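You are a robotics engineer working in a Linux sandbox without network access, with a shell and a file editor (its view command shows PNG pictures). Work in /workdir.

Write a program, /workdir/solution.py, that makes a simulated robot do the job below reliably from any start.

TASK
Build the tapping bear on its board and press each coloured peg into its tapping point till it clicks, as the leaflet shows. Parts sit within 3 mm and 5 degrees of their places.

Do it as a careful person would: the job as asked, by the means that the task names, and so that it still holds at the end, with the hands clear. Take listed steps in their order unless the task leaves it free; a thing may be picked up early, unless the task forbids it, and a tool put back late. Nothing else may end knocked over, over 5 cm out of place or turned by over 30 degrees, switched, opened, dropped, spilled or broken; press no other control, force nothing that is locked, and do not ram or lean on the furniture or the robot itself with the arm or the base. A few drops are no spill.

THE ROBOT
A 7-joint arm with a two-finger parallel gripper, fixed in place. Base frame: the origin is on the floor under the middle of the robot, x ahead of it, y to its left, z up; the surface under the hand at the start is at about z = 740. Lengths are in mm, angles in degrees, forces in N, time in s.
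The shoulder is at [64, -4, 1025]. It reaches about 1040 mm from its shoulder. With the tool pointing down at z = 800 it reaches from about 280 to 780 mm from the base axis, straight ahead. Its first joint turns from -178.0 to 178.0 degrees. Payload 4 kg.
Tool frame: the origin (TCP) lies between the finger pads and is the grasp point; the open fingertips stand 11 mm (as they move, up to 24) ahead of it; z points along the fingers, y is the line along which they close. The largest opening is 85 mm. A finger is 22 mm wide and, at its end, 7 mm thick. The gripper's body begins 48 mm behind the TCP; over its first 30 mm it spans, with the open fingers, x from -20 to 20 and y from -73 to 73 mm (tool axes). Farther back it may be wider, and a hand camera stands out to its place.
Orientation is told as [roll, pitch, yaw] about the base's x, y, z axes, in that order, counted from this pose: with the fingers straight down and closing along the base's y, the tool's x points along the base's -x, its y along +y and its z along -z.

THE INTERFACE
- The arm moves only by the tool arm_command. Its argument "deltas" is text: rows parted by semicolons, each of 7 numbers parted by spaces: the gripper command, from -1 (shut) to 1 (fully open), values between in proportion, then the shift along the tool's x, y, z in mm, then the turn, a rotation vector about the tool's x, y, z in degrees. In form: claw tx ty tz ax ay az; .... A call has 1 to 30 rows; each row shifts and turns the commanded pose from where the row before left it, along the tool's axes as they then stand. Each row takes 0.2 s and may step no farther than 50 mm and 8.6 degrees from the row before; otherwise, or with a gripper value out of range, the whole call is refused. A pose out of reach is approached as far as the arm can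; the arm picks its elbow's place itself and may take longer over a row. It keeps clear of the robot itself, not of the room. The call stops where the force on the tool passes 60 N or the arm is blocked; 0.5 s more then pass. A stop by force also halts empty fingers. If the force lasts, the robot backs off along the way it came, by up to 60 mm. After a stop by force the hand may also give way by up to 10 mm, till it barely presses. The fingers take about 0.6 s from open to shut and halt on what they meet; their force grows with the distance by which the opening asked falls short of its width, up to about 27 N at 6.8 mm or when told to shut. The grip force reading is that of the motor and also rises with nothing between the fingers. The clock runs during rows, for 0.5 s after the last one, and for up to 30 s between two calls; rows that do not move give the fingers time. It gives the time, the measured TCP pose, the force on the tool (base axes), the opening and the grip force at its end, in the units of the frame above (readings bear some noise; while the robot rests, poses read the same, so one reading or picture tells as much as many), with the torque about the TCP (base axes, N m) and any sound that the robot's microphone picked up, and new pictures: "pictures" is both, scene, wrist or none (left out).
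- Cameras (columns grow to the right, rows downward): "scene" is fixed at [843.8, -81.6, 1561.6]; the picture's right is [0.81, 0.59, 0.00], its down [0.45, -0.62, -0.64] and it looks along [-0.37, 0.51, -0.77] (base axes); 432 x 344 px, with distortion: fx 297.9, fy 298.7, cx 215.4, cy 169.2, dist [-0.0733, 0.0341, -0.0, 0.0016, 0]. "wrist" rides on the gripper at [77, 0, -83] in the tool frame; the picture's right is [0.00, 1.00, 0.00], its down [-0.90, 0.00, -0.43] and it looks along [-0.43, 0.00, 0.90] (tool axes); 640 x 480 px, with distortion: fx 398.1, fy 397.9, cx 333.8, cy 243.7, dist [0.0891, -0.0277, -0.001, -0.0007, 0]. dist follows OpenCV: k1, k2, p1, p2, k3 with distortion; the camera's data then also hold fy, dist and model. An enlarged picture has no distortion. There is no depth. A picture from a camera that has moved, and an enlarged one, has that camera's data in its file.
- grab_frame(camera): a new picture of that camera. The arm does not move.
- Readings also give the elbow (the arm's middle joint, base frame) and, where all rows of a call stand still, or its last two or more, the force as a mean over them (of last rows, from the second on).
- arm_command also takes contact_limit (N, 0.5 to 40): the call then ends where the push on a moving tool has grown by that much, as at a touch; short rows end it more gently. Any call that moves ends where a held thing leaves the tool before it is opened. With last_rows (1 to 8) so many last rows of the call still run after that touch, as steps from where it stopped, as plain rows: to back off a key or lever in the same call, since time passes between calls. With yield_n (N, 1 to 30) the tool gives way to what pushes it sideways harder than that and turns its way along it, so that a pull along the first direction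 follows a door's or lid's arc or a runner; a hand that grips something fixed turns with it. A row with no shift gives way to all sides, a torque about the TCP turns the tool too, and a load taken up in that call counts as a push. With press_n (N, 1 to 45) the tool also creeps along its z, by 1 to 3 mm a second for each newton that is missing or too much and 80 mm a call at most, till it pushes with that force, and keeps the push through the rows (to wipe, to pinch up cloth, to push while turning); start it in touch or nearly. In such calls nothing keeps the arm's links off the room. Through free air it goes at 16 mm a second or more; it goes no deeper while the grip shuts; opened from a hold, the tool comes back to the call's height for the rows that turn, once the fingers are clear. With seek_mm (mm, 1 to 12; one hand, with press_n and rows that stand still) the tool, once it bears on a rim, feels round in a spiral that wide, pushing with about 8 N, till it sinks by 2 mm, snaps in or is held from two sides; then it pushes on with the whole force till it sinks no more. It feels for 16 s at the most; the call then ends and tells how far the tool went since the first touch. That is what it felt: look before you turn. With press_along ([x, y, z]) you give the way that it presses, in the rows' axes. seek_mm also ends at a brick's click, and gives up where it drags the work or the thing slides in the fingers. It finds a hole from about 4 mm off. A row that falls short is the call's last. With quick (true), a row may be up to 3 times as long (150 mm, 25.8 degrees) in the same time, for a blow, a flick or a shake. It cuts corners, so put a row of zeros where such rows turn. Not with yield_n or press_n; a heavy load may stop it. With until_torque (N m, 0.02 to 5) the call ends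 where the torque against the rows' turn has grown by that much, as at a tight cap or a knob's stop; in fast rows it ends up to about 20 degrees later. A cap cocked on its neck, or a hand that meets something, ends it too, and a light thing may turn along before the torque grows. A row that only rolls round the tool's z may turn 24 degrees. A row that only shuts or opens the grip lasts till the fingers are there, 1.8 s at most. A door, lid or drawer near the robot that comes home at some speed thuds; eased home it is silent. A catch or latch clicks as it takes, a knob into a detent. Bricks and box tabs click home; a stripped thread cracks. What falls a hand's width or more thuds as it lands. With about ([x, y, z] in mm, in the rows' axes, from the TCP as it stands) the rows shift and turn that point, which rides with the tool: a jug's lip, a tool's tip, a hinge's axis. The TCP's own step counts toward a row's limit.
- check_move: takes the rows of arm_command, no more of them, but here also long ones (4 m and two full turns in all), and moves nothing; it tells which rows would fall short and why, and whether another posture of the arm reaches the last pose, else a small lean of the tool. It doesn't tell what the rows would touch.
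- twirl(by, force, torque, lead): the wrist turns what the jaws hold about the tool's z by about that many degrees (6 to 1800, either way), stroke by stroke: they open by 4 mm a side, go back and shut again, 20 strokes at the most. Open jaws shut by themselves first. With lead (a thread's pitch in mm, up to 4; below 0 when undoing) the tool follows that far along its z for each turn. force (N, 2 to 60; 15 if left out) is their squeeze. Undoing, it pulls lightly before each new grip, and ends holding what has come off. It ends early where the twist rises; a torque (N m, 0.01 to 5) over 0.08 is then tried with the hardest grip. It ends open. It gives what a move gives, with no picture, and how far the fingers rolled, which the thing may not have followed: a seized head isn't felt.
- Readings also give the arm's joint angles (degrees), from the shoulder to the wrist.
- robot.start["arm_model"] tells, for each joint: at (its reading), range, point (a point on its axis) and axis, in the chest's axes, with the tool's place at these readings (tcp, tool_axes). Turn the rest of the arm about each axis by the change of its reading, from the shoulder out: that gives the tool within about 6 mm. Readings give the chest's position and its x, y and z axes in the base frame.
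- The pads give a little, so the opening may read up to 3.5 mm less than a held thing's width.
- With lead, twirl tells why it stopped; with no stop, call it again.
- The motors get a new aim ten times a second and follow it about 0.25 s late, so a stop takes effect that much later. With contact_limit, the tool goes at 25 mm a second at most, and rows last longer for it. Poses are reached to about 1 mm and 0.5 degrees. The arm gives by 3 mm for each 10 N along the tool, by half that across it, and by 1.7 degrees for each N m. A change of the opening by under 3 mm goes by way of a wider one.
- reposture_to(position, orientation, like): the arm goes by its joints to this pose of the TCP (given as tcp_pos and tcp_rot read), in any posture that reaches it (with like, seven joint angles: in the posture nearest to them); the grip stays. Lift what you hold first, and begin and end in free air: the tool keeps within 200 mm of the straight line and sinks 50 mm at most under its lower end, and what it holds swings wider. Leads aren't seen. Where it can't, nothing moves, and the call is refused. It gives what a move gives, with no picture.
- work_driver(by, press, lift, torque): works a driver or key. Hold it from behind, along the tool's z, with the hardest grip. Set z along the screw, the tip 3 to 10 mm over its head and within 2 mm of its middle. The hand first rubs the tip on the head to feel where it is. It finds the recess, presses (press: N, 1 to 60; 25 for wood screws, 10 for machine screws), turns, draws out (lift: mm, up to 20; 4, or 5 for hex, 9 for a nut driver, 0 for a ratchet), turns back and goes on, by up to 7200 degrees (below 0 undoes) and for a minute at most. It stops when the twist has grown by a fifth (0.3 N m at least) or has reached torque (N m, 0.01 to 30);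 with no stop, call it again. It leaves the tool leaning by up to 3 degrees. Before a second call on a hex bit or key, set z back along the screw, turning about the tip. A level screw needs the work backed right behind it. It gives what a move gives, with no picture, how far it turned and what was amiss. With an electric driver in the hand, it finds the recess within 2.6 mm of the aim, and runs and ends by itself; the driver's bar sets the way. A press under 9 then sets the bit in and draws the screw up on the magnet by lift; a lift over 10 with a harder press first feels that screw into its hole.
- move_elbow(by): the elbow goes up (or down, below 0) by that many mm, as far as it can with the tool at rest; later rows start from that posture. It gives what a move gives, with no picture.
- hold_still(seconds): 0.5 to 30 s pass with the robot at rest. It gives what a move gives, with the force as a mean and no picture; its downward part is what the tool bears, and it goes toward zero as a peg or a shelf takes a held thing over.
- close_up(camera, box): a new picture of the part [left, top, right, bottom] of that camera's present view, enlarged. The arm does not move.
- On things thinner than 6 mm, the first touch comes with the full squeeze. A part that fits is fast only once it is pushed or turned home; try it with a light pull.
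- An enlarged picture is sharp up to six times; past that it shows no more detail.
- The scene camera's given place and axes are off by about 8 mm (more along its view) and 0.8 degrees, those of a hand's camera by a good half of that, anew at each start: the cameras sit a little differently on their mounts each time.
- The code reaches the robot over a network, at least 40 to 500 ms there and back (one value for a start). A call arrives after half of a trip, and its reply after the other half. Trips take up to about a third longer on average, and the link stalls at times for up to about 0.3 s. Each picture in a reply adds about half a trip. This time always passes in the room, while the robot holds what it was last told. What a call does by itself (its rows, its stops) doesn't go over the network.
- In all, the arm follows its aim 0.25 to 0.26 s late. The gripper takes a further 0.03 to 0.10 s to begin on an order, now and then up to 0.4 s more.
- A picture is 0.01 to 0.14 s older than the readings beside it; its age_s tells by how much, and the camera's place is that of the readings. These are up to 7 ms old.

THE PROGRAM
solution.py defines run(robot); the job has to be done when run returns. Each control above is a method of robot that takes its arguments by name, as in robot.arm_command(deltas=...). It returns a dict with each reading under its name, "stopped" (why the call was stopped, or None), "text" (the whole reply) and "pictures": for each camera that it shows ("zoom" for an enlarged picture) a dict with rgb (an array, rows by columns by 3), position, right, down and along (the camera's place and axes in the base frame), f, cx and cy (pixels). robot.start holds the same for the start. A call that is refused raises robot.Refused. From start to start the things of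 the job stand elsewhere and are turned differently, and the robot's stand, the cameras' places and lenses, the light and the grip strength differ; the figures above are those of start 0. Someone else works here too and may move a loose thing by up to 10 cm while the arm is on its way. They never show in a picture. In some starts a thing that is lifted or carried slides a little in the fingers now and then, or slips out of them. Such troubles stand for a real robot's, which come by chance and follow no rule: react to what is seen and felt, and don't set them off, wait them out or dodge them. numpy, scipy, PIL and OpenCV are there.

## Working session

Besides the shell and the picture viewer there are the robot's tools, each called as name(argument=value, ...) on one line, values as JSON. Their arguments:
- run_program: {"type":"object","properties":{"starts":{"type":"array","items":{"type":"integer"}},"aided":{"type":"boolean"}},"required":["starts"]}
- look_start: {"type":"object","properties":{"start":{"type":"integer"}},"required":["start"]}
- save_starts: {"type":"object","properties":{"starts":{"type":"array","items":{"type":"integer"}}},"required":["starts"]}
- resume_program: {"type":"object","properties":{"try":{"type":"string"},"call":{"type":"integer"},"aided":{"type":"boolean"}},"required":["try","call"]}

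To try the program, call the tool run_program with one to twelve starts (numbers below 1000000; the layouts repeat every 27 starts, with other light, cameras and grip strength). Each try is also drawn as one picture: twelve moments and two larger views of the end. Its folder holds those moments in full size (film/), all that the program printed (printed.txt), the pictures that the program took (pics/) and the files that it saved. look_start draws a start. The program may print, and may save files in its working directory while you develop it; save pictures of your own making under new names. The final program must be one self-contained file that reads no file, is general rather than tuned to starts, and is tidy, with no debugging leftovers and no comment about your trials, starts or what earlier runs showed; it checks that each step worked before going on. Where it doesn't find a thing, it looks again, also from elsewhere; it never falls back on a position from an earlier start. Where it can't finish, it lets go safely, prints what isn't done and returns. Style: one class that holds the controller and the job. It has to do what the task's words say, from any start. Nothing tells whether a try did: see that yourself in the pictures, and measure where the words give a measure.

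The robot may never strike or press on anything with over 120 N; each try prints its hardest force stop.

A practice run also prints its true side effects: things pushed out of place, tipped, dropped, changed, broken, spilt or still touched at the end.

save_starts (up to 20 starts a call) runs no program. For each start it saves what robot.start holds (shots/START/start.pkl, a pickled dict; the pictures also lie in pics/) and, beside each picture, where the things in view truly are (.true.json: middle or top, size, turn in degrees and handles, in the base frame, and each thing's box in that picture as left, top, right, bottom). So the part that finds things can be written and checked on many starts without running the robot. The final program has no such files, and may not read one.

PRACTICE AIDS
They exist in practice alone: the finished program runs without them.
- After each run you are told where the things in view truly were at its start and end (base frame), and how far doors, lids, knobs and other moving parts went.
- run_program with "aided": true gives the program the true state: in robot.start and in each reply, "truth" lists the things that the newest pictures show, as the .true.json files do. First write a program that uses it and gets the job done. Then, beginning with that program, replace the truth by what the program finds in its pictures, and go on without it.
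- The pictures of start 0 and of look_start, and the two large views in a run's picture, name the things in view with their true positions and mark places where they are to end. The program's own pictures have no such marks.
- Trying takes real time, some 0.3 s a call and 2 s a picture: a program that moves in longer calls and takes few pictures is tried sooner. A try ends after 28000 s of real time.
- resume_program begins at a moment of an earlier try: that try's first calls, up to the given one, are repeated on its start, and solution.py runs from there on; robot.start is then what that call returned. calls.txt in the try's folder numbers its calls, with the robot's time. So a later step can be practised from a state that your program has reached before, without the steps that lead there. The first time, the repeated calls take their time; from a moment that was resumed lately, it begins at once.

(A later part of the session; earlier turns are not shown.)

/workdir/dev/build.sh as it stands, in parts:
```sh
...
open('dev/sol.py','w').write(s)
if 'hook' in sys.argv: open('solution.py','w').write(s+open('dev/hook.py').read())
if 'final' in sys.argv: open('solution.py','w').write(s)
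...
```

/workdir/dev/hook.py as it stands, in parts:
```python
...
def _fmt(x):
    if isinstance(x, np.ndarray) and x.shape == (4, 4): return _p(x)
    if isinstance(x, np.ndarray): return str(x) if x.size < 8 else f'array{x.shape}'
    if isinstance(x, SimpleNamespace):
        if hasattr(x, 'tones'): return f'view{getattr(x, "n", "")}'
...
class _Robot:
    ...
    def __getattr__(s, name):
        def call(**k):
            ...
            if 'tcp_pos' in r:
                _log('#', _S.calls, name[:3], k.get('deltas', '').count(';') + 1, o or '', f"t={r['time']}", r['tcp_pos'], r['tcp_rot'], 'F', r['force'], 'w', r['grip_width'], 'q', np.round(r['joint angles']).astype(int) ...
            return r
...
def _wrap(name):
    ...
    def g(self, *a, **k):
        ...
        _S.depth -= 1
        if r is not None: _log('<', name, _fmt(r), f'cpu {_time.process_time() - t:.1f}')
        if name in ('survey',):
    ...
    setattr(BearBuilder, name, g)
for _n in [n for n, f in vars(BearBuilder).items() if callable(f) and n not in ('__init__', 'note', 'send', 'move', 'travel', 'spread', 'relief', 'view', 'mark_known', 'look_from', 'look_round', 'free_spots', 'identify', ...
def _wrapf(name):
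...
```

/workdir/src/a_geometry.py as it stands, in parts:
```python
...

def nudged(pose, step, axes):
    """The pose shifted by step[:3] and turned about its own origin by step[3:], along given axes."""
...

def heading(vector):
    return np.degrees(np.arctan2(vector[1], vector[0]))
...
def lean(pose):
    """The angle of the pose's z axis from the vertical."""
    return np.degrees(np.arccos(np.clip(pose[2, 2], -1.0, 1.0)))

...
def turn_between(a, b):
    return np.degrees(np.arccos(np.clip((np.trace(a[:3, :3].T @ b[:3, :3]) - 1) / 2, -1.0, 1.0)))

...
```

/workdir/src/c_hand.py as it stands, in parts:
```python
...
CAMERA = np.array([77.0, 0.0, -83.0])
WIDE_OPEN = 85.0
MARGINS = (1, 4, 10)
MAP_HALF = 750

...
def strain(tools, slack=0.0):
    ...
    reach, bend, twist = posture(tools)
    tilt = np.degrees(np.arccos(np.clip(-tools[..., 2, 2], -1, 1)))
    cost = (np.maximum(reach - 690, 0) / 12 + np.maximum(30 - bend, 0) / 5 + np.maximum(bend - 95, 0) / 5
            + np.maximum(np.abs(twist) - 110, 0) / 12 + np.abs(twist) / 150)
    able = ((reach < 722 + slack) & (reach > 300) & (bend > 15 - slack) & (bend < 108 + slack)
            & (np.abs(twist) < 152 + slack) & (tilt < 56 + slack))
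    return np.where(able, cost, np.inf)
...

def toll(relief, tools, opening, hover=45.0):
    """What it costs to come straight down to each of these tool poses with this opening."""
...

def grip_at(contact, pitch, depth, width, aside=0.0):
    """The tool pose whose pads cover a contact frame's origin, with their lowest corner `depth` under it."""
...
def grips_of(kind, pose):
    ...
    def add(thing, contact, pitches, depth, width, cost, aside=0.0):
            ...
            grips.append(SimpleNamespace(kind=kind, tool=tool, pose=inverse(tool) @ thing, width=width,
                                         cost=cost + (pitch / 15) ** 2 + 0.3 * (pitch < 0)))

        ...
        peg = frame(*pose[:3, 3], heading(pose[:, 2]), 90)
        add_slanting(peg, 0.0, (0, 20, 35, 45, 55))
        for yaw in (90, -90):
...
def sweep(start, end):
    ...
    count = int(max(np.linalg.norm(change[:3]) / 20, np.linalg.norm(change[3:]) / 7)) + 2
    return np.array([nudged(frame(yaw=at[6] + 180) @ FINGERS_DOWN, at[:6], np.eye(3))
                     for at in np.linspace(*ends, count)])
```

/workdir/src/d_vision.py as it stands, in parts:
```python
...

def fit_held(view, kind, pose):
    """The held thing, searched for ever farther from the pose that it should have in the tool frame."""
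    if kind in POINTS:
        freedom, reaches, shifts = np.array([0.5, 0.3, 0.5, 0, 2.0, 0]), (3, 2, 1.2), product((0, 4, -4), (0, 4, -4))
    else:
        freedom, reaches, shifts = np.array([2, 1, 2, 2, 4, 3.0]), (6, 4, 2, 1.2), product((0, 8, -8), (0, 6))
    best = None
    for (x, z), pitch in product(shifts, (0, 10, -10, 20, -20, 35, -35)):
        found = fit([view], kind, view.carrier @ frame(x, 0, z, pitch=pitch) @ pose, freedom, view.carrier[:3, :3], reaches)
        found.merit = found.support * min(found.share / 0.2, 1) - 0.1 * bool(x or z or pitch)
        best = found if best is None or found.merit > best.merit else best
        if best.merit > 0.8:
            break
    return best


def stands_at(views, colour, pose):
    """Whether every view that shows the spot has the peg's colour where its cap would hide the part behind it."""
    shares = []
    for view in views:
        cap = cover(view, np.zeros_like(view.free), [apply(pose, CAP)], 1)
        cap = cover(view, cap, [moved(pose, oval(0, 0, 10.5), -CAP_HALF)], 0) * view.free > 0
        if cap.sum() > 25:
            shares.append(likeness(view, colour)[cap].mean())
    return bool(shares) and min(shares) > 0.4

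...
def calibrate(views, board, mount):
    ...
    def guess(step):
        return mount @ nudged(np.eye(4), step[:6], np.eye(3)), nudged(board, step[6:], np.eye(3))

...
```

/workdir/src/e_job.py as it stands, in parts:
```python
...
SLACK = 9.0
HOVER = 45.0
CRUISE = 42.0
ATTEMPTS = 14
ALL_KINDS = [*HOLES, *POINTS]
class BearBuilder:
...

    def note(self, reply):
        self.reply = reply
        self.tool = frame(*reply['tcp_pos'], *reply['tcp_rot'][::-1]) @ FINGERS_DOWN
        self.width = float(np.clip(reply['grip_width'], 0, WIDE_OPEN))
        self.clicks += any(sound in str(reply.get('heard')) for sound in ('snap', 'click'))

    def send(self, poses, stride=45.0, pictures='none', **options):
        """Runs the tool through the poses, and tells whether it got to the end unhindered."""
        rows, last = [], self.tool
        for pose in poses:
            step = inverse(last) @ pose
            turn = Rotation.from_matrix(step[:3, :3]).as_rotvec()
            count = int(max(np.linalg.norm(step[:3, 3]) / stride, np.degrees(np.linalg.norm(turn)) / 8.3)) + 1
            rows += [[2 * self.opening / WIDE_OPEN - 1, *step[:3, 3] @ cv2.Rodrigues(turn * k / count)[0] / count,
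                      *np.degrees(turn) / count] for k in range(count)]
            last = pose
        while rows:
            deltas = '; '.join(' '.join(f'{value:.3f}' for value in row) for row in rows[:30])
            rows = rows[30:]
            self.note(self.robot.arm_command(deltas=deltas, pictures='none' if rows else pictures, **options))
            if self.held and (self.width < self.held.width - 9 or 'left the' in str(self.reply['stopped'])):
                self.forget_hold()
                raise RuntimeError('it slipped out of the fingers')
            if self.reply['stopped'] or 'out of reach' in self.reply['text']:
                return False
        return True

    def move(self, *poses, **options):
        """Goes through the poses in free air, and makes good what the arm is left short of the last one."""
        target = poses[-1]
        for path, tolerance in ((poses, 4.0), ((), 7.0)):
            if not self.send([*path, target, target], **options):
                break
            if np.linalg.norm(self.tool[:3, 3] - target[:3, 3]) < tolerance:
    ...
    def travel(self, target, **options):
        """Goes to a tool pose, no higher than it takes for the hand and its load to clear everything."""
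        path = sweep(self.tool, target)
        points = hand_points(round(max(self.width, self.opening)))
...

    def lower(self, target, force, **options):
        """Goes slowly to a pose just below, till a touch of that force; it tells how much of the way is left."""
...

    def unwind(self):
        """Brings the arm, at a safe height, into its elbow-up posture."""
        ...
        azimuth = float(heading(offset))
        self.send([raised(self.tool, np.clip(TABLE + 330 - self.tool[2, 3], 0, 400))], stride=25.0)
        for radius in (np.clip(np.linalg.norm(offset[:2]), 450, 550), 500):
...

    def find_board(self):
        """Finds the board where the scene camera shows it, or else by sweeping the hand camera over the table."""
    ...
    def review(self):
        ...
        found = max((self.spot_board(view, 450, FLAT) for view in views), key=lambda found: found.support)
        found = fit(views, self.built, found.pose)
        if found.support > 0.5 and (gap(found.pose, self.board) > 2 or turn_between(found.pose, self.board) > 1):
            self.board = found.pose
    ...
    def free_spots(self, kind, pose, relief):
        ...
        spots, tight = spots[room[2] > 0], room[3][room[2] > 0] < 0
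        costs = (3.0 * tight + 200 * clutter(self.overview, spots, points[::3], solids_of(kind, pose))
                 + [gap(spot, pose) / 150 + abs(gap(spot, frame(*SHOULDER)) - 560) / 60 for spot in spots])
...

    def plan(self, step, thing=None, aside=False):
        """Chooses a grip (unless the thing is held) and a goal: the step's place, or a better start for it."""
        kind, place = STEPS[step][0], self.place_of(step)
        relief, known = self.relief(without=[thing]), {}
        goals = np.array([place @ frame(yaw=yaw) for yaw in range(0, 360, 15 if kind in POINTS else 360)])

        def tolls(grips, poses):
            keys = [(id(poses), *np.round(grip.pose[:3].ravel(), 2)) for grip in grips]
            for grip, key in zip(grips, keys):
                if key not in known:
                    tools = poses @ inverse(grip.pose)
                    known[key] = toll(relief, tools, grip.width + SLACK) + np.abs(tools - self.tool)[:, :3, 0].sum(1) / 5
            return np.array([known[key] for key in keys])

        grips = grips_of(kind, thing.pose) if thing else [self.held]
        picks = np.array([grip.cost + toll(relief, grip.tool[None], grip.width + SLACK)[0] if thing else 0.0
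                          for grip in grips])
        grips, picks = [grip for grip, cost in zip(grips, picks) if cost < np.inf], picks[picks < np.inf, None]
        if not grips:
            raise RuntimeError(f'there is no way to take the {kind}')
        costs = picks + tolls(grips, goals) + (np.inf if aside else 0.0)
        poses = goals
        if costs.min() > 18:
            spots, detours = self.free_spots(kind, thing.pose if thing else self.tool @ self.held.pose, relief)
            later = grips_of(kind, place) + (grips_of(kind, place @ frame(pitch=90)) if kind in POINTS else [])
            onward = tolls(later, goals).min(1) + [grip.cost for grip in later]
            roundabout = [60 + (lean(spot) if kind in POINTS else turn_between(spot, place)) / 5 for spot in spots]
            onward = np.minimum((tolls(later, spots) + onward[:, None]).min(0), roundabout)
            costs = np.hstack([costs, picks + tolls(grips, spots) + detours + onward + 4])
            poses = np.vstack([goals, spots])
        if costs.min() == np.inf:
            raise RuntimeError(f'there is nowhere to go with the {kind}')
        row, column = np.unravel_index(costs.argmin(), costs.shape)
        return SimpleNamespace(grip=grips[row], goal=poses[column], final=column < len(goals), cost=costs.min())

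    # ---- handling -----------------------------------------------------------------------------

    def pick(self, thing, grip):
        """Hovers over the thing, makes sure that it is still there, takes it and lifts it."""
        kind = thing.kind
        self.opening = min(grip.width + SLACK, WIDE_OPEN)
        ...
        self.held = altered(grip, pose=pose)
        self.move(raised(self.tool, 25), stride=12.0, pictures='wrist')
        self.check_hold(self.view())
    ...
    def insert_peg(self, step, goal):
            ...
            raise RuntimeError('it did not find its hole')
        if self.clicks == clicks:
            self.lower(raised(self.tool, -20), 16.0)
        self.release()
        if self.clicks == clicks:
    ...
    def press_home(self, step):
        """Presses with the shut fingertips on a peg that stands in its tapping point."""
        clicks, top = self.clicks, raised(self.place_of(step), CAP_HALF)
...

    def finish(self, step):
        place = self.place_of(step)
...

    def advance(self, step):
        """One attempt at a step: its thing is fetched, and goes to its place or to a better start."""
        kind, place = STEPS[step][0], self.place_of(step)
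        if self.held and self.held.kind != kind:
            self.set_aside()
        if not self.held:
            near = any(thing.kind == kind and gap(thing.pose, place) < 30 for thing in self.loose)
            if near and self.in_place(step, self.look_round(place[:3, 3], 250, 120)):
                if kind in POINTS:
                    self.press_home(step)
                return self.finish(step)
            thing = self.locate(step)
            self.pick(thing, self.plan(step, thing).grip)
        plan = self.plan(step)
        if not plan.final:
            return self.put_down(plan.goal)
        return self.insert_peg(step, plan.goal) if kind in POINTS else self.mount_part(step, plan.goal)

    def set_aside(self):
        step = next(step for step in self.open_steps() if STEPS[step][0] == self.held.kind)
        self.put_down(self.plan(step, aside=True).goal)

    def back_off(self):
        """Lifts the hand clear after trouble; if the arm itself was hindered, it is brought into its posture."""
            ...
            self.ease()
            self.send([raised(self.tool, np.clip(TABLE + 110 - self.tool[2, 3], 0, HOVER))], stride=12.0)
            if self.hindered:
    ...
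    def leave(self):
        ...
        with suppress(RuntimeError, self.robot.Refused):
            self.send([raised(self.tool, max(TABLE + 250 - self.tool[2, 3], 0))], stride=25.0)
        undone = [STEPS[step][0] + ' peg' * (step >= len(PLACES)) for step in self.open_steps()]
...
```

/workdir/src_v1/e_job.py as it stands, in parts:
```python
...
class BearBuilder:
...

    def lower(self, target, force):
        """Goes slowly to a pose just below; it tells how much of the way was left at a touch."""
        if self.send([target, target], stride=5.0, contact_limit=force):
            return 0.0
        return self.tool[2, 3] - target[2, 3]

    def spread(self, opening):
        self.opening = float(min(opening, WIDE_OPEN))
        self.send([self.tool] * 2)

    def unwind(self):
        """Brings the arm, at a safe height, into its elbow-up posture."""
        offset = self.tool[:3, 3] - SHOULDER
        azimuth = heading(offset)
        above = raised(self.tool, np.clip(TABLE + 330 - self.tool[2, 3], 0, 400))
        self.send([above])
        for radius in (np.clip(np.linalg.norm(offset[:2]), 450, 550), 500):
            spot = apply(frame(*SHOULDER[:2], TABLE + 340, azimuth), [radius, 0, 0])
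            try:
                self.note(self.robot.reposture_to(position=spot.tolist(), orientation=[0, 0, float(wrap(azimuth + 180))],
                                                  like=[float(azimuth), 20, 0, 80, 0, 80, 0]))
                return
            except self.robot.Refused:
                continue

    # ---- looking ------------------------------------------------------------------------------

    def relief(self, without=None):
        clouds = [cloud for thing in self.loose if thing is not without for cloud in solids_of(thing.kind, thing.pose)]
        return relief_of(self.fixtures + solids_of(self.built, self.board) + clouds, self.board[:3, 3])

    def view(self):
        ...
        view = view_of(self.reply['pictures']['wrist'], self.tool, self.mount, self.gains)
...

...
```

```bash
cd /workdir && cp -r src src_v2 && python - <<'E'
import re
def sub(path, old, new, count=1):
    s=open(path).read()
    assert s.count(old)>=1, (path, old)
    if count==1: assert s.count(old)==1, (path, old, s.count(old))
    open(path,'w').write(s.replace(old,new))
def between(path, start, end, new):
    s=open(path).read()
    i=s.index(start); j=s.index(end,i)
    open(path,'w').write(s[:i]+new+s[j:])
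A,C,D,E='src/a_geometry.py','src/c_hand.py','src/d_vision.py','src/e_job.py'
sub(A,'def nudged(pose, step, axes):','def nudged(pose, step, axes=np.eye(3)):')
sub(A,'def heading(vector):','''def step_between(a, b):
    """The step along the base axes that nudges one pose into the other."""
    return np.r_[b[:3, 3] - a[:3, 3], np.degrees(Rotation.from_matrix(b[:3, :3] @ a[:3, :3].T).as_rotvec())]


def heading(vector):''')
sub(A,'    return np.degrees(np.arccos(np.clip((np.trace(a[:3, :3].T @ b[:3, :3]) - 1) / 2, -1.0, 1.0)))','    return np.linalg.norm(step_between(a, b)[3:])')
sub(A,'''    return np.degrees(np.arccos(np.clip(pose[2, 2], -1.0, 1.0)))''','''    return np.degrees(np.arccos(np.clip(pose[..., 2, 2], -1.0, 1.0)))''')
sub(C,"    tilt = np.degrees(np.arccos(np.clip(-tools[..., 2, 2], -1, 1)))\n","")
sub(C,"& (tilt < 56 + slack))","& (lean(tools) > 124 - slack))")
sub(C,"WIDE_OPEN = 85.0\n","WIDE_OPEN = 85.0\nHOVER = 45.0\n")
between(C,'def toll(','def grip_at','''def toll(relief, tools, opening, lenient=False):
    """What it costs to come straight down to each of these tool poses with this opening."""
    slack, room, margin = (4.0, 0.0, 0) if lenient else (0.0, 0.6, 1)
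    cost = np.maximum(strain(tools, slack), strain(raised(tools, HOVER), slack)) + ((180 - lean(tools)) / 21) ** 2
    able = np.isfinite(cost)
    tight = headroom(relief, tools[able], hand_points(round(opening))) < room
    cost[able] += np.where(tight[margin], np.inf, [0.0, 8.0, 4.0, 1.0] @ tight)
    return cost


''')
sub(C,'''                                         cost=cost + (pitch / 15) ** 2 + 0.3 * (pitch < 0)))''','''                                         lean=lean(thing), cost=cost + 0.3 * (pitch < 0)))''')
sub(C,'(0, 20, 35, 45, 55))','(0, 20, 40, 45, 50))')
sub(C,'at[:6], np.eye(3))','at[:6])')
sub(D,'nudged(np.eye(4), step[:6], np.eye(3)), nudged(board, step[6:], np.eye(3))','nudged(np.eye(4), step[:6]), nudged(board, step[6:])')
between(D,'def fit_held(','def stands_at','''def fit_held(view, kind, pose):
    """The held thing's pose in the tool frame: near the one given, unless the view clearly shows that it has slid."""
    def attempt(start, freedom, reaches):
        found = fit([view], kind, view.carrier @ start, np.array(freedom), view.carrier[:3, :3], reaches)
        merit = found.support * min(found.share / 0.2, 1)
        if kind in POINTS:
            cap = cover(view, np.zeros_like(view.free), [apply(found.pose, CAP)], 1) * view.free > 0
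            merit *= cap.any() and likeness(view, kind)[cap].mean() > 0.3
        return merit, inverse(view.carrier) @ found.pose

    if kind in POINTS:
        best = attempt(pose, [0.3, 0.2, 0.3, 0, 0.5, 0], (1.2, 1.2))[0] + 0.2, pose
        freedom, reaches, shifts = [0.5, 0.3, 0.5, 0, 2.0, 0], (3, 2, 1.2), product((0, 4, -4), (0, 4, -4))
    else:
        best = 0.4, pose
        freedom, reaches, shifts = [2, 1, 2, 2, 4, 3.0], (6, 4, 2, 1.2), product((0, 8, -8), (0, 6))
    for (x, z), pitch in product(shifts, (0, 10, -10, 20, -20, 35, -35)):
        if best[0] > 0.8:
            break
        merit, found = attempt(frame(x, 0, z, pitch=pitch) @ pose, freedom, reaches)
        best = max(best, (merit - 0.1 * bool(x or z or pitch), found), key=lambda option: option[0])
    return best[1]


''')
sub(E,'HOVER = 45.0\n','')
sub(E,'ATTEMPTS = 14','ATTEMPTS = 18')
between(E,'    def note(self','    def move(self','''    def note(self, reply):
        self.reply = reply
        self.tool = self.order = frame(*reply['tcp_pos'], *reply['tcp_rot'][::-1]) @ FINGERS_DOWN
        self.force = np.array(reply.get('mean force', reply['force']))
        self.width = float(np.clip(reply['grip_width'], 0, WIDE_OPEN))
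        self.clicks += any(sound in str(reply.get('heard')) for sound in ('snap', 'click'))

    def send(self, poses, stride=45.0, pictures='none', **options):
        """Runs the tool through the poses, and tells whether it got to the end unhindered.

        Rows count from the pose last ordered, which in free air is drawn a little toward the measured one.
        """
        rows, last = [], self.order
        for pose in poses:
            step = inverse(last) @ pose
            turn = Rotation.from_matrix(step[:3, :3]).as_rotvec()
            count = int(max(np.linalg.norm(step[:3, 3]) / stride, np.degrees(np.linalg.norm(turn)) / 8.3)) + 1
            rows += [[2 * self.opening / WIDE_OPEN - 1, *step[:3, 3] @ cv2.Rodrigues(turn * k / count)[0] / count,
                      *np.degrees(turn) / count] for k in range(count)]
            last = pose
        while rows:
            deltas = '; '.join(' '.join(f'{value:.3f}' for value in row) for row in rows[:30])
            rows = rows[30:]
            self.note(self.robot.arm_command(deltas=deltas, pictures='none' if rows else pictures, **options))
            if self.held and (self.width < self.held.width - 9 or 'left the' in str(self.reply['stopped'])):
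                self.forget_hold()
                raise RuntimeError('it slipped out of the fingers')
            if self.reply['stopped'] or 'out of reach' in self.reply['text']:
                return False
        self.order = nudged(last, step_between(last, self.tool) * (0.3 if np.linalg.norm(self.force) < 2.5 else 0.0))
        return True

''')
between(E,'    def lower(self','    def unwind(self','''    def lower(self, target, force):
        """Goes slowly to a pose just below, till a touch of that force; it tells how much of the way is left."""
        arrived = self.send([target, target], stride=5.0, contact_limit=force)
        left = self.tool[2, 3] - target[2, 3]
        if not arrived:
            self.order = raised(target, left)
        return left

    def press(self, seat, force):
        """Sinks the tool step by step, till a click or that force; it tells how far it then is over its seat.

        The arm bows outward under load, so each step is steered back to the seat, and gives way to side forces.
        """
        clicks, outward = self.clicks, unit((seat[:3, 3] - SHOULDER) * [1, 1, 0])
        for _ in range(16):
            if self.clicks > clicks or self.force[2] > force or self.tool[2, 3] < seat[2, 3] - 5:
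                break
            step = np.zeros(6)
            if self.force[2] > 1.5:
                step = 0.6 * step_between(self.tool, seat) + np.r_[self.force / 4 - 0.8 * outward, 0, 0, 0]
            step[2] = -3.0
            self.send([nudged(self.order, step)] * 3)
        return self.tool[2, 3] - seat[2, 3]

    def ease(self):
        """Takes the push off whatever the tool bears on."""
        for _ in range(3):
            if self.force[2] > 3:
                self.send([self.tool] * 3)

    def spread(self, opening):
        self.opening = float(min(opening, WIDE_OPEN))
        self.send([self.order] * 2)

    def rise(self, height, stride=12.0, **options):
        return self.send([raised(self.order, max(height, 0.0))] * 2, stride, **options)

''')
sub(E,"self.send([raised(self.tool, np.clip(TABLE + 330 - self.tool[2, 3], 0, 400))], stride=25.0)","self.rise(TABLE + 330 - self.tool[2, 3], 25.0)")
sub(E,"self.send([raised(self.tool, np.clip(TABLE + 110 - self.tool[2, 3], 0, HOVER))], stride=12.0)","self.rise(min(TABLE + 110 - self.tool[2, 3], HOVER))")
sub(E,"self.send([raised(self.tool, max(TABLE + 250 - self.tool[2, 3], 0))], stride=25.0)","self.rise(TABLE + 250 - self.tool[2, 3], 25.0)")
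sub(E,"path = sweep(self.tool, target)","path = sweep(self.order, target)")
sub(E,'''    def find_board(self):''','''    def fit_board(self, views, pose, freedom):
        """The board, fitted by what the mounted parts leave of it, for they have some play."""
        parts = [cloud for step in self.built for cloud in solids_of(STEPS[step][0], pose @ STEPS[step][1])]
        views = [altered(view, free=cover(view, view.free.copy(), parts, 0, 3 * zoom(view, pose[:3, 3])))
                 for view in views]
        return fit(views, (), pose, freedom, reaches=(4, 2, 1.2))

    def find_board(self):''')
sub(E,"found = fit(views, self.built, found.pose)\n","found = self.fit_board(views, found.pose, FLAT)\n")
between(E,'    def plan(self','    # ---- handling','''    def plan(self, step, thing=None, aside=False):
        """Chooses a grip (unless the thing is held) and a goal: the step's place, or a better start for it."""
        kind, place = STEPS[step][0], self.place_of(step)
        relief, known = self.relief(without=[thing]), {}
        goals = np.array([place @ frame(yaw=yaw) for yaw in range(0, 360, 15 if kind in POINTS else 360)])

        def tolls(grips, poses):
            keys = [(id(poses), grip is self.held, *np.round(grip.pose[:3].ravel(), 2)) for grip in grips]
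            for grip, key in zip(grips, keys):
                if key not in known:
                    tools = poses @ inverse(grip.pose)
                    known[key] = (toll(relief, tools, grip.width + SLACK, grip is self.held)
                                  + np.abs(tools - self.tool)[:, :3, 0].sum(1) / 5)
            return np.array([known[key] for key in keys])

        def prospects(spots, detours):
            """For each spot, what it costs to bring the thing from there to its place, by up to three more grips."""
            later = grips_of(kind, place) + (grips_of(kind, place @ frame(pitch=90)) if kind in POINTS else [])
            putting, holding = tolls(later, spots), tolls(later, goals).min(1, keepdims=True)
            taking = putting + [np.where(np.abs(lean(spots) - grip.lean) < 45, grip.cost, np.inf) for grip in later]
            marks = np.round(spots[:, :3, 2 * (kind in POINTS):].reshape(len(spots), -1), 2)
            alike = np.unique(marks, axis=0, return_inverse=True)[1].ravel()
            for _ in range(3):
                resting = np.full(len(spots), 200.0)
                np.minimum.at(resting, alike, (taking + holding).min(0))
                holding = np.minimum(holding, (putting + detours + resting[alike]).min(1, keepdims=True))
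            return resting[alike]

        grips = grips_of(kind, thing.pose) if thing else [self.held]
        picks = np.array([grip.cost + toll(relief, grip.tool[None], grip.width + SLACK)[0] if thing else 0.0
                          for grip in grips])
        grips, picks = [grip for grip, cost in zip(grips, picks) if cost < np.inf], picks[picks < np.inf, None]
        if not grips:
            return None
        costs, poses = picks + tolls(grips, goals) + (np.inf if aside else 0.0), goals
        if costs.min() > 18:
            spots, detours = self.free_spots(kind, thing.pose if thing else self.tool @ self.held.pose, relief)
            costs = np.hstack([costs, picks + tolls(grips, spots) + detours + prospects(spots, detours)])
            poses = np.vstack([goals, spots])
        if costs.min() == np.inf:
            return None
        row, column = np.unravel_index(costs.argmin(), costs.shape)
        return SimpleNamespace(grip=grips[row], goal=poses[column], final=column < len(goals), cost=costs.min())

''')
sub(E,"costs = (3.0 * tight + 200 *","costs = (4.0 + 3.0 * tight + 200 *")
between(E,"        self.move(raised(self.tool, 25), stride=12.0, pictures='wrist')",'    def finish(self','''        self.move(raised(self.order, 25), stride=12.0, pictures='wrist')
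        self.check_hold()

    def check_hold(self):
        """Measures in the newest picture how the held thing sits in the fingers, and gives that picture."""
        view = self.view()
        self.held.pose = fit_held(view, self.held.kind, self.held.pose)
        return view

    def forget_hold(self):
        self.loose.append(loose_thing(self.held.kind, self.tool @ self.held.pose))
        self.held = None

    def release(self, **options):
        self.ease()
        self.forget_hold()
        self.spread(self.width + SLACK - 1)
        self.move(raised(self.order, HOVER), stride=10.0, **options)

    def carry(self, goal, height):
        """Brings the held thing over a goal; if it has slid on the way, the hand makes up for it."""
        for _ in range(3):
            self.travel(raised(goal, height) @ inverse(self.held.pose), pictures='wrist')
            view = self.check_hold()
            off = step_between(raised(goal, height), self.tool @ self.held.pose)
            if toll(self.relief(), goal[None] @ inverse(self.held.pose), self.held.width + SLACK, True)[0] == np.inf:
                break
            if np.linalg.norm(off[:3]) < 6 and np.linalg.norm(off[3:]) < 4:
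                return view
        raise RuntimeError(f'the {self.held.kind} has shifted in the fingers')

    def put_down(self, goal):
        self.carry(goal, 20)
        rest = goal @ inverse(self.held.pose)
        self.lower(raised(rest, 4), 3.0)
        self.press(rest, 1.5)
        self.release()

    def set_aside(self):
        """Sets the held thing down on a free spot: in a pose that it can rest in, or else just as it is held."""
        kind, pose = self.held.kind, self.held.pose
        plan = self.plan(next(step for step in self.open_steps() if STEPS[step][0] == kind), aside=True)
        if plan:
            return self.put_down(plan.goal)
        spots, costs = self.free_spots(kind, self.tool @ pose, self.relief())
        height = TABLE + np.vstack([hand_points(round(self.width)), *solids_of(kind, pose)])[:, 2].max()
        tools = np.array([frame(*spot[:2, 3], height, heading((spot @ inverse(pose))[:, 1]) - 90) @ FINGERS_DOWN
                          for spot in spots])
        tool = tools[(costs + strain(tools)).argmin()]
        self.travel(raised(tool, 30))
        self.lower(raised(tool, -10), 3.0)
        return self.release()

    def aim(self, goal, height):
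        """Hovers over the held thing's place; gives the tool pose that seats it, from one picture of both."""
        view = self.past_load(self.carry(goal, height))
        found = self.fit_board([view], self.board, np.array([1.0, 1.0, 0.3, 0, 0, 0.05]))
        place = self.board
        if self.held.kind in POINTS:
            kind = POINTS[self.held.kind][0]
            place = self.board @ dict(PLACES)[kind]
            part = fit([view], kind, place, np.array([1.0, 1.0, 0.3, 0, 0, 0.3]), reaches=(4, 2, 1.5, 1.2))
            found = part if part.share else altered(found, pose=found.pose @ dict(PLACES)[kind])
        self.aimed = (found.support, found.share, (found.pose @ inverse(place) @ goal - goal)[:3, 3])
        if found.support < 0.4 and found.share > 0:
            self.review()
            raise RuntimeError('its place is not where it was')
        return found.pose @ inverse(place) @ goal @ inverse(self.held.pose)

    def fit_in(self, goal, depth, push):
        """Lets the held thing down into its place; where it stays on a rim, it is lifted and aimed anew."""
        for offset in (0.0, 0.0, 2.2, -2.2):
            seat = self.aim(goal, depth + 17)
            seat = frame(*offset * unit(np.cross(seat[:3, 1], [0, 0, 1]))) @ seat
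            self.lower(raised(seat, depth + 2), 4.0)
            if push(seat):
                return
            self.ease()
            self.rise(depth + 5, 6.0)
        self.set_aside()
        self.review()
        raise RuntimeError('it does not go into its place')

    def mount_part(self, step, goal):
        """Lowers the held part on to its dowels, and sees that it lies flat in its place."""
        self.fit_in(goal, KNOB_TOP - BOARD_TOP, lambda seat: self.press(seat, 2.0) < 2 or self.press(seat, 9.0) < 4)
        self.release(pictures='wrist')
        if not self.in_place(step, [self.view()]):
            self.review()
            raise RuntimeError('it does not lie in its place')
        self.finish(step)

    def insert_peg(self, step, goal):
        """Sets the held peg in its tapping point and presses till it clicks."""
        clicks = self.clicks
        self.fit_in(goal, PEG_FOOT - CAP_HALF, lambda seat: self.press(seat, 20.0) < 2 or self.clicks > clicks)
        self.release()
        if self.clicks == clicks:
            self.press_home(step)
        self.finish(step)

    def press_home(self, step):
        """Presses with the shut fingertips on a peg that stands in its tapping point."""
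        clicks, top = self.clicks, raised(self.place_of(step), CAP_HALF)
        tools = np.array([grip_at(top @ frame(yaw=yaw), pitch, 11 * np.sin(np.radians(pitch)), 0.0, 0.15 * pitch)
                          for yaw, pitch in product(range(0, 360, 15), (0, 8, 16, 24))])
        others = self.relief(without=[thing for thing in self.loose if thing.kind == STEPS[step][0]])
        tool = tools[(toll(others, tools, 0.0) + 30 * (1 + tools[:, 2, 2])).argmin()]
        self.opening = 0.0
        self.travel(raised(tool, 25))
        self.lower(raised(tool, 12), 4.0)
        left = self.press(tool, 2.0)
        if left < 7.5:
            left = self.press(tool, 20.0)
        self.ease()
        self.move(raised(self.order, HOVER))
        return self.clicks > clicks or abs(left) < 2

''')
sub(E,'''        if self.clicks == clicks:
            self.press_home(step)
        self.finish(step)''','''        if self.clicks == clicks and not self.press_home(step):
            raise RuntimeError('it did not click')
        self.finish(step)''')
sub(E,'''"""Presses with the shut fingertips on a peg that stands in its tapping point."""''','''"""Presses with the shut fingertips on a peg that stands in its tapping point; tells whether it is home."""''')
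between(E,"    def advance(self",'    def back_off(self','''    def advance(self, step):
        """One attempt at a step: its thing is fetched, and goes to its place or to a better start."""
        kind, place = STEPS[step][0], self.place_of(step)
        if self.held and self.held.kind != kind:
            self.set_aside()
        if not self.held:
            if (any(thing.kind == kind and gap(thing.pose, place) < 30 for thing in self.loose)
                    and self.in_place(step, self.look_round(place[:3, 3], 250, 120))
                    and (kind not in POINTS or self.press_home(step))):
                return self.finish(step)
            thing = self.locate(step)
            plan = self.plan(step, thing)
            if not plan:
                raise RuntimeError('there is no way to take it')
            self.pick(thing, plan.grip)
        plan = self.plan(step)
        if not plan:
            return self.set_aside()
        if not plan.final:
            return self.put_down(plan.goal)
        return self.insert_peg(step, plan.goal) if kind in POINTS else self.mount_part(step, plan.goal)

''')
s=open('dev/hook.py').read()
s=s.replace("'F', r['force']","'F', r.get('mean force', r['force'])").replace("'spot_board')]","'spot_board', 'rise', 'fit_board')]")
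s=s.replace("if r is not None: _log('<', name","if r is not None and name != 'check_hold': _log('<', name")
s=s.replace("return str(x)\nclass","return 'fn' if callable(x) else str(x)\nclass")
open('dev/hook.py','w').write(s)
E
dev/build.sh hook && cd /workdir && timeout 570 python dev/t10.py 0 4 11 12 14 19 20
```

```text
0 623 hea:32/32> 15
4 649 hea:32/32 arm:32/32> 7
11 655 hea:32/32> 9
12 545 gre:40/50> 5
14 590 ora:40/50> yel:45/45>:40/50> 5
19 662 hea:24/24> 9
20 644 whi:8/8>:40/50> 5
```

run_program(starts=[39,41,47,31])

```text
start 39: the program ran to its end; ended at 670 s after 300 calls; force stops 0; side effects: none; picture: runs/014_start39/film.png
truly, at the start (base frame, mm): bear board middle [416.0, 413.0, 754.0], turned -43.0 degrees; bear body middle [626.0, 289.0, 754.0], turned -36.0 degrees; bear head middle [373.0, 746.0, 754.0], turned 74.0 degrees; bear arm middle [516.0, 223.0, 748.0], turned 129.0 degrees; bear arm middle [244.0, 557.0, 748.0], turned 136.0 degrees; bear leg middle [156.0, 450.0, 748.0], turned -138.0 degrees; bear leg middle [71.0, 567.0, 748.0], turned 146.0 degrees; red peg middle [578.0, 147.0, 755.0], turned -62.0 degrees; orange peg middle [447.0, 114.0, 755.0], turned -106.0 degrees; yellow peg middle [585.0, 44.0, 755.0], turned 9.0 degrees; green peg middle [556.0, 56.0, 747.0], turned 54.0 degrees; blue peg middle [643.0, 145.0, 755.0], turned -52.0 degrees; purple peg middle [316.0, 242.0, 755.0], turned 72.0 degrees; pink peg middle [551.0, 3.0, 755.0], turned 100.0 degrees; white peg middle [416.0, 155.0, 755.0], turned -71.0 degrees
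truly, at the end (base frame, mm): bear board middle [416.0, 413.0, 754.0], turned -43.0 degrees; bear body middle [377.0, 372.0, 768.0], turned -43.0 degrees; bear head middle [467.0, 467.0, 768.0], turned -43.0 degrees; bear arm middle [462.0, 329.0, 762.0], turned -68.0 degrees; bear arm middle [328.0, 455.0, 762.0], turned 162.0 degrees; bear leg middle [394.0, 275.0, 762.0], turned -78.0 degrees; bear leg middle [278.0, 384.0, 762.0], turned 172.0 degrees; red peg middle [497.0, 498.0, 776.0], turned -30.0 degrees; orange peg middle [490.0, 466.0, 775.0], turned -74.0 degrees; yellow peg middle [505.0, 428.0, 775.0], turned 28.0 degrees; green peg middle [423.0, 481.0, 775.0], turned 49.0 degrees; blue peg middle [449.0, 447.0, 787.0], turned -20.0 degrees; purple peg middle [429.0, 426.0, 775.0], turned 74.0 degrees; pink peg middle [393.0, 418.0, 775.0], turned 147.0 degrees; white peg middle [410.0, 347.0, 776.0], turned -129.0 degrees; leaflet middle [678.0, 581.0, 873.0], turned -44.0 degrees
The bear is built and all its pegs are home.

start 41: the program ran to its end; ended at 764 s after 268 calls; force stops 0; side effects: none; picture: runs/014_start41/film.png
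truly, at the start (base frame, mm): bear board middle [495.0, 398.0, 754.0], turned -42.0 degrees; bear body middle [719.0, 301.0, 754.0], turned -36.0 degrees; bear head middle [367.0, 641.0, 754.0], turned -61.0 degrees; bear arm middle [654.0, 206.0, 748.0], turned -40.0 degrees; bear arm middle [287.0, 531.0, 748.0], turned 135.0 degrees; bear leg middle [259.0, 443.0, 748.0], turned -136.0 degrees; bear leg middle [203.0, 501.0, 748.0], turned -143.0 degrees; red peg middle [552.0, 74.0, 755.0], turned -126.0 degrees; orange peg middle [616.0, 185.0, 747.0], turned -45.0 degrees; yellow peg middle [589.0, 20.0, 755.0], turned -5.0 degrees; green peg middle [741.0, 108.0, 755.0], turned -55.0 degrees; blue peg middle [748.0, 190.0, 755.0], turned 2.0 degrees; purple peg middle [573.0, 225.0, 755.0], turned 122.0 degrees; pink peg middle [445.0, 179.0, 755.0], turned -135.0 degrees; white peg middle [718.0, 67.0, 755.0], turned -80.0 degrees; peg block middle [569.0, 138.0, 748.0], turned -45.0 degrees
truly, at the end (base frame, mm): bear board middle [495.0, 398.0, 754.0], turned -42.0 degrees; bear body middle [457.0, 356.0, 768.0], turned -42.0 degrees; bear head middle [545.0, 453.0, 768.0], turned -42.0 degrees; bear arm middle [543.0, 314.0, 762.0], turned -67.0 degrees; bear leg middle [477.0, 259.0, 762.0], turned -77.0 degrees; red peg middle [574.0, 484.0, 775.0], turned -123.0 degrees; orange peg middle [568.0, 452.0, 776.0], turned 77.0 degrees; yellow peg middle [589.0, 20.0, 755.0], turned -5.0 degrees; green peg middle [741.0, 108.0, 755.0], turned -55.0 degrees; blue peg middle [748.0, 190.0, 755.0], turned 2.0 degrees; purple peg middle [573.0, 225.0, 755.0], turned 122.0 degrees; pink peg middle [445.0, 179.0, 755.0], turned -135.0 degrees; white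 peg middle [718.0, 67.0, 755.0], turned -80.0 degrees; reset button middle [150.0, 935.0, 761.0], turned -45.0 degrees; thumb nut middle [85.0, 909.0, 746.0], turned 135.0 degrees; thumb nut middle [44.0, 950.0, 746.0], turned 135.0 degrees
yellow: there is no way to take it
yellow: there is no way to take it
yellow: there is no way to take it
yellow: there is no way to take it
yellow: there is no way to take it
yellow: there is no way to take it
yellow: there is no way to take it
yellow: there is no way to take it
yellow: there is no way to take it
yellow: there is no way to take it
yellow: there is no way to take it
yellow: there is no way to take it
yellow: there is no way to take it
yellow: there is no way to take it
yellow: there is no way to take it
yellow: there is no way to take it
yellow: there is no way to take it
yellow: there is no way to take it
Not done: yellow peg, green peg, purple peg, blue peg, pink peg, white peg

start 47: the program ran to its end; ended at 787 s after 323 calls; force stops 0; side effects: none; picture: runs/014_start47/film.png
truly, at the start (base frame, mm): bear board middle [494.0, 476.0, 754.0], turned -46.0 degrees; bear body middle [744.0, 358.0, 754.0], turned -120.0 degrees; bear head middle [359.0, 713.0, 754.0], turned -56.0 degrees; bear arm middle [631.0, 278.0, 748.0], turned -41.0 degrees; bear arm middle [267.0, 619.0, 748.0], turned 137.0 degrees; bear leg middle [232.0, 530.0, 748.0], turned -139.0 degrees; bear leg middle [173.0, 602.0, 748.0], turned -122.0 degrees; red peg middle [675.0, 211.0, 755.0], turned -69.0 degrees; orange peg middle [453.0, 254.0, 755.0], turned -56.0 degrees; yellow peg middle [509.0, 187.0, 755.0], turned -127.0 degrees; green peg middle [722.0, 147.0, 755.0], turned -95.0 degrees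; blue peg middle [601.0, 347.0, 755.0], turned -135.0 degrees; purple peg middle [722.0, 215.0, 755.0], turned -146.0 degrees; pink peg middle [759.0, 230.0, 755.0], turned -89.0 degrees; white peg middle [537.0, 302.0, 747.0], turned -140.0 degrees; peg block middle [579.0, 208.0, 748.0], turned -48.0 degrees
truly, at the end (base frame, mm): bear board middle [494.0, 476.0, 754.0], turned -46.0 degrees; bear body middle [454.0, 436.0, 768.0], turned -45.0 degrees; bear head middle [547.0, 528.0, 768.0], turned -46.0 degrees; bear arm middle [537.0, 389.0, 762.0], turned -70.0 degrees; bear arm middle [409.0, 521.0, 762.0], turned 159.0 degrees; bear leg middle [468.0, 339.0, 762.0], turned -80.0 degrees; bear leg middle [356.0, 452.0, 762.0], turned 169.0 degrees; red peg middle [577.0, 558.0, 775.0], turned -39.0 degrees; orange peg middle [569.0, 526.0, 775.0], turned -102.0 degrees; yellow peg middle [583.0, 488.0, 775.0], turned -53.0 degrees; green peg middle [503.0, 544.0, 775.0], turned 10.0 degrees; blue peg middle [527.0, 509.0, 787.0], turned -121.0 degrees; purple peg middle [506.0, 488.0, 775.0], turned -117.0 degrees; pink peg middle [470.0, 481.0, 775.0], turned -59.0 degrees; white peg middle [537.0, 302.0, 747.0], turned -140.0 degrees; peg block middle [579.0, 208.0, 748.0], turned -48.0 degrees
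white: there is no way to take it
white: there is no way to take it
white: there is no way to take it
white: there is no way to take it
white: there is no way to take it
white: there is no way to take it
white: there is no way to take it
white: there is no way to take it
white: there is no way to take it
white: there is no way to take it
white: there is no way to take it
white: there is no way to take it
white: the fingers missed the white
white: there is no way to take it
white: there is no way to take it
white: there is no way to take it
white: there is no way to take it
white: there is no way to take it
Not done: white peg

start 31: the program ran to its end; ended at 635 s after 298 calls; force stops 0; side effects: none; picture: runs/014_start31/film.png
truly, at the start (base frame, mm): bear board middle [641.0, 289.0, 754.0], turned -91.0 degrees; bear body middle [767.0, 63.0, 754.0], turned 179.0 degrees; bear head middle [720.0, 555.0, 754.0], turned -94.0 degrees; bear arm middle [730.0, -57.0, 748.0], turned 25.0 degrees; bear arm middle [540.0, 663.0, 748.0], turned -81.0 degrees; bear leg middle [598.0, 540.0, 748.0], turned 82.0 degrees; bear leg middle [495.0, 529.0, 748.0], turned 51.0 degrees; red peg middle [646.0, 46.0, 755.0], turned 10.0 degrees; orange peg middle [499.0, -126.0, 755.0], turned 83.0 degrees; yellow peg middle [536.0, -57.0, 755.0], turned -176.0 degrees; green peg middle [434.0, 181.0, 755.0], turned -154.0 degrees; blue peg middle [602.0, 54.0, 755.0], turned -146.0 degrees; purple peg middle [450.0, 369.0, 755.0], turned -173.0 degrees; pink peg middle [640.0, -43.0, 755.0], turned 72.0 degrees; white peg middle [604.0, 121.0, 755.0], turned -169.0 degrees; peg block middle [500.0, 45.0, 748.0], turned -90.0 degrees
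truly, at the end (base frame, mm): bear board middle [641.0, 289.0, 754.0], turned -91.0 degrees; bear body middle [585.0, 290.0, 768.0], turned -90.0 degrees; bear head middle [715.0, 288.0, 768.0], turned -90.0 degrees; bear arm middle [610.0, 198.0, 762.0], turned -115.0 degrees; bear arm middle [612.0, 381.0, 762.0], turned 114.0 degrees; bear leg middle [527.0, 370.0, 762.0], turned 124.0 degrees; bear leg middle [525.0, 210.0, 762.0], turned -125.0 degrees; red peg middle [758.0, 288.0, 775.0], turned 70.0 degrees; orange peg middle [730.0, 271.0, 775.0], turned 172.0 degrees; yellow peg middle [713.0, 234.0, 775.0], turned 169.0 degrees; green peg middle [695.0, 330.0, 775.0], turned 175.0 degrees; blue peg middle [688.0, 288.0, 787.0], turned -132.0 degrees; purple peg middle [658.0, 288.0, 775.0], turned 142.0 degrees; pink peg middle [629.0, 310.0, 775.0], turned 72.0 degrees; white peg middle [589.0, 248.0, 775.0], turned -95.0 degrees; peg block middle [500.0, 45.0, 748.0], turned -90.0 degrees
arm: the arm has shifted in the fingers
The bear is built and all its pegs are home.
```

```bash
cd /workdir && python dev/lg.py 014_start41 'no way' 14 2 0 200; echo; grep -E "< locate.*white" runs/014_start47/log.txt | cut -c1-170; python dev/lg.py 014_start47 'missed' 12 1 0 220
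```

```text
# 210 arm 7  [622.5 358.8 1012.7] [0.1 24.9 -147.4] F [0.43 -0.69 -0.31] w 85.2
# 211 arm 7  [766.5 231.7 1012.6] [0.1 24.8 -161.8] F [0.24 -0.16 0.07] w 85.2
{block [569.6 137.8 740.0 y-45.0 l0.0] share=1.00 support=0.95 merit=0.95}
{pink [445.0 178.6 760.0 y0.0 l0.0] share=1.00 support=0.91 score=0.88 merit=0.85}
{green [741.9 108.3 760.0 y0.0 l0.0] share=1.00 support=0.91 score=0.80 merit=0.77}
{purple [573.4 225.2 760.0 y0.0 l0.0] share=1.00 support=0.90 score=0.80 merit=0.77}
{blue [748.1 190.2 760.0 y0.0 l0.0] share=1.00 support=0.71 score=0.86 merit=0.76}
{white [718.2 67.4 760.0 y0.0 l0.0] share=1.00 support=0.85 score=0.69 merit=0.65}
{yellow [-34.8 1030.1 747.4 y61.0 l90.0] share=0.74 support=0.44 score=0.67 merit=0.42}
# 212 arm 29  [3.6 915.1 817.4] [0.2 39.9 -86.3] F [-0.4 0.59 -0.37] w 85.2
# 213 arm 4  [-48.9 896.1 796.6] [0.0 39.9 -83.3] F [-0.08 0.16 -0.16] w 85.2
# 214 arm 6  [76.3 912.8 797.6] [-0.2 39.9 -91.0] F [0.16 -0.19 -0.06] w 85.2
# 215 arm 4  [136.8 892.6 806.5] [0.2 40.2 -94.7] F [0.34 -0.2 0.16] w 85.2
< locate {yellow [118.1 1054.3 750.0 y0.0 l180.0] share=1.00 support=0.78 score=0.91 merit=0.73}
! advance RuntimeError('there is no way to take it')
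> back_off
# 216 arm 5  [136.9 893.1 850.4] [0.2 40.2 -94.7] F [1.1 -0.4 -0.6] w 85.2

  < locate {kind=white pose=[533.6 306.4 747.4 yaw 131.6 lean 90.0] share=1.00 support=0.89 score=0.82 merit=0.78} cpu 2.8
  < locate {kind=white pose=[533.6 306.3 747.4 yaw 131.5 lean 90.0] share=1.00 support=0.89 score=0.82 merit=0.78} cpu 4.1
  < locate {kind=white pose=[533.7 306.4 747.4 yaw 131.7 lean 90.0] share=1.00 support=0.85 score=0.82 merit=0.77} cpu 3.9
  < locate {kind=white pose=[533.7 306.4 747.4 yaw 131.0 lean 90.0] share=1.00 support=0.90 score=0.82 merit=0.79} cpu 4.0
  < locate {kind=white pose=[533.8 306.5 747.4 yaw 131.6 lean 90.0] share=1.00 support=0.90 score=0.82 merit=0.79} cpu 3.8
  < locate {kind=white pose=[533.7 306.4 747.4 yaw 130.9 lean 90.0] share=1.00 support=0.89 score=0.81 merit=0.78} cpu 4.0
  < locate {kind=white pose=[533.8 306.2 747.4 yaw 131.5 lean 90.0] share=1.00 support=0.86 score=0.82 merit=0.78} cpu 3.5
  < locate {kind=white pose=[533.8 306.4 747.4 yaw 131.0 lean 90.0] share=1.00 support=0.91 score=0.82 merit=0.79} cpu 4.6
  < locate {kind=white pose=[533.7 306.4 747.4 yaw 131.0 lean 90.0] share=1.00 support=0.88 score=0.82 merit=0.78} cpu 4.1
  < locate {kind=white pose=[533.7 306.3 747.4 yaw 131.0 lean 90.0] share=1.00 support=0.87 score=0.82 merit=0.78} cpu 3.6
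  < locate {kind=white pose=[533.7 306.5 747.4 yaw 131.5 lean 90.0] share=1.00 support=0.90 score=0.82 merit=0.79} cpu 3.4
  < locate {kind=white pose=[533.7 306.2 747.4 yaw 131.1 lean 90.0] share=1.00 support=0.86 score=0.82 merit=0.77} cpu 4.7
  < locate {kind=white pose=[534.3 305.7 760.0 yaw 0.0 lean 0.0] share=1.00 support=0.66 score=0.82 merit=0.71} cpu 3.5
  < locate {kind=white pose=[533.8 306.4 747.4 yaw 131.2 lean 90.0] share=1.00 support=0.87 score=0.82 merit=0.78} cpu 3.2
  < locate {kind=white pose=[533.6 306.3 747.4 yaw 131.6 lean 90.0] share=1.00 support=0.85 score=0.81 merit=0.76} cpu 4.6
  < locate {kind=white pose=[533.7 306.4 747.4 yaw 131.2 lean 90.0] share=1.00 support=0.91 score=0.82 merit=0.79} cpu 3.7
  < locate {kind=white pose=[533.9 306.4 747.4 yaw 131.3 lean 90.0] share=1.00 support=0.88 score=0.82 merit=0.78} cpu 3.6
  < locate {kind=white pose=[533.8 306.2 747.4 yaw 131.4 lean 90.0] share=1.00 support=0.89 score=0.81 merit=0.78} cpu 3.6
# 299 arm 3  [454.2 300.7 854.2] [0.0 9.8 -142.7] F [-0.08 0.04 -0.11] w 85.1
# 300 arm 5  [517.5 250.7 851.0] [0.2 15.0 -151.4] F [0.02 -0.19 -0.1] w 85.1
< locate {white [534.3 305.7 760.0 y0.0 l0.0] share=1.00 support=0.66 score=0.82 merit=0.71}
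< plan {grip={white tool=[532.9 304.9 782.6 y30.0 l172.0] [-1.6 -0.0 22.6 y-180.0 l172.0] width=14.80 lean=0.00 cost=0.00} goal=[487.5 409.9 780.0 y149.5 l0.0] final=True cost=1.09}
> pick {white [534.3 305.7 760.0 y0.0 l0.0] share=1.00 support=0.66 score=0.82 merit=0.71} {white tool=[532.9 304.9 782.6 y30.0 l172.0] [-1.6 -0.0 22.6 y-180.0 l172.0] width=14.80 lean=0.00 cost=0.00}
# 301 arm 4  [530.6 303.0 830.9] [-0.2 8.1 -149.9] F [0.1 0.34 0.14] w 23.6
# 302 arm 2  [530.9 304.8 828.8] [-0.2 8.2 -149.9] F [0.2 0.0 0.6] w 23.6
= refind {white [534.3 305.7 760.0 y0.0 l0.0] share=1.00 support=0.48}
# 303 arm 9 {c4.0} [533.7 305.0 790.5] [-0.2 8.2 -149.9] F [0.7 -0.5 -0.4] w 23.6
# 304 arm 3 {c4.0} [532.9 306.0 782.0] [-0.2 8.2 -149.9] F [0.8 -0.7 -0.1] w 23.6
# 305 arm 2  [533.5 305.4 782.5] [0.2 8.0 -149.9] F [0.07 -0.29 -0.15] w 0.0
# 306 arm 2  [533.6 305.4 782.5] [0.2 8.0 -149.9] F [0.24 0.17 -0.3] w 23.8
! pick RuntimeError('the fingers missed the white')
! advance RuntimeError('the fingers missed the white')
```

```bash
cd /workdir && python dev/lg.py 014_start39 '> insert_peg' 0 26 0 170;  python dev/lg.py 014_start31 'shifted' 12 1 0 200
```

```text
> insert_peg 6 [496.8 499.1 780.0 y-133.3 l0.0]
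> fit_in [496.8 499.1 780.0 y-133.3 l0.0] 10.00 fn
> aim [496.8 499.1 780.0 y-133.3 l0.0] 27.00
# 150 arm 23  [496.2 499.2 827.9] [-0.3 -0.3 -133.5] F [0.02 0.19 -0.22] w 14.7
held [ 0.48  0.   21.3 ] [ 0.2  0.2 -0.3]
< carry view150
< aim [495.8 498.1 801.6 y46.6 l179.6]
aimed (0.87 0.53 [-0.78 -0.54  0.27])
# 151 arm 4 {c4.0} [496.1 498.3 811.9] [-0.3 -0.3 -133.5] F [0.2 0.1 0.0] w 14.7
> press [495.8 498.1 801.6 y46.6 l179.6] 20.00
# 152 arm 3  [496.3 498.8 809.5] [-0.3 -0.3 -133.5] F [-0.23 -0.26 1.42] w 14.7
# 153 arm 3  [496.2 498.6 807.5] [-0.3 -0.3 -133.5] F [-0.8 -0.8 3.26] w 14.7
# 154 arm 3  [496.1 498.5 806.0] [-0.3 0.0 -133.5] F [0.28 0.15 4.19] w 14.7
# 155 arm 3  [496.0 498.2 804.9] [-0.3 0.2 -133.5] F [0.26 1.05 6.49] w 14.7
# 156 arm 3  [496.2 498.2 801.7] [-0.3 0.2 -133.5] F [0.33 1.31 6.33] w 14.7 ['heard: snap'] snap
< press 0.13
# 157 arm 3  [496.3 498.2 801.7] [-0.4 0.1 -133.4] F [-1.13 -0.82 2.71] w 14.7
# 158 arm 2  [497.1 498.4 800.5] [-0.1 0.4 -133.4] F [-0.38 0.02 0.42] w 22.6
# 159 arm 7  [497.7 498.1 845.8] [-0.1 0.5 -133.4] F [-0.26 -0.13 0.33] w 22.9
> advance 7
> locate 7
# 160 arm 13  [347.2 120.4 860.8] [0.1 5.0 -158.1] F [0.09 -0.34 0.27] w 85.2
# 161 arm 4  [411.9 71.6 859.4] [0.0 5.0 -168.9] F [0.57 -0.4 -0.24] w 85.2
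< locate {orange [446.9 113.9 760.0 y0.0 l0.0] share=1.00 support=1.00 score=0.83 merit=0.83}
< plan {grip={orange tool=[446.9 113.9 781.3 y15.0 l180.0] [0.0 0.0 21.3 y-180.0 l180.0] width=14.80 lean=0.00 cost=0.00} goal=[489.9 466.7 780.0 y-133.3 l0.0] final=True
> pick {orange [446.9 113.9 760.0 y0.0 l0.0] share=1.00 support=1.00 score=0.83 merit=0.83} {orange tool=[446.9 113.9 781.3 y15.0 l180.0] [0.0 0.0 21.3 y-180.0 l180.0] wi
# 162 arm 4  [448.1 112.7 826.3] [0.0 -0.1 -164.9] F [0.44 0.24 -0.4] w 23.3
# 82 arm 9 {c4.0} [540.1 667.0 776.4] [0.3 32.2 -80.9] F [-0.3 0.5 -0.4] w 44.9
# 83 arm 3 {c4.0} [540.1 667.2 768.2] [0.3 32.2 -80.9] F [-0.1 0.1 0.3] w 44.9
# 84 arm 2  [540.1 667.5 769.2] [0.2 31.8 -80.5] F [-0.27 -0.27 0.97] w 35.9
# 85 arm 5  [539.6 666.4 793.3] [0.2 31.9 -80.5] F [0.2 -0.3 -0.03] w 35.9
held [-19.28   0.    21.99] [  2.01 -32.13   1.55]
< plan {grip={arm tool=[539.8 666.2 768.8 y98.9 l148.0] [-19.3 0.0 22.0 y-178.6 l147.8] width=36.00 lean=0.00 cost=0.67} goal=[612.1 381.9 754.0 y114.4 l0.0] final=True cost=7.73}
> mount_part 3 [612.1 381.9 754.0 y114.4 l0.0]
> fit_in [612.1 381.9 754.0 y114.4 l0.0] 14.00 fn
> aim [612.1 381.9 754.0 y114.4 l0.0] 31.00
# 86 arm 30  [615.6 378.6 813.2] [1.7 32.4 116.4] F [0.6 0.2 -0.3] w 35.9
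# 87 arm 2  [615.6 378.5 813.1] [1.8 32.4 116.4] F [0.19 0.06 -0.11] w 35.9
held [-19.04  -0.18  21.54] [  3.43 -33.53   3.21]
! carry RuntimeError('the arm has shifted in the fingers')
! aim RuntimeError('the arm has shifted in the fingers')
```

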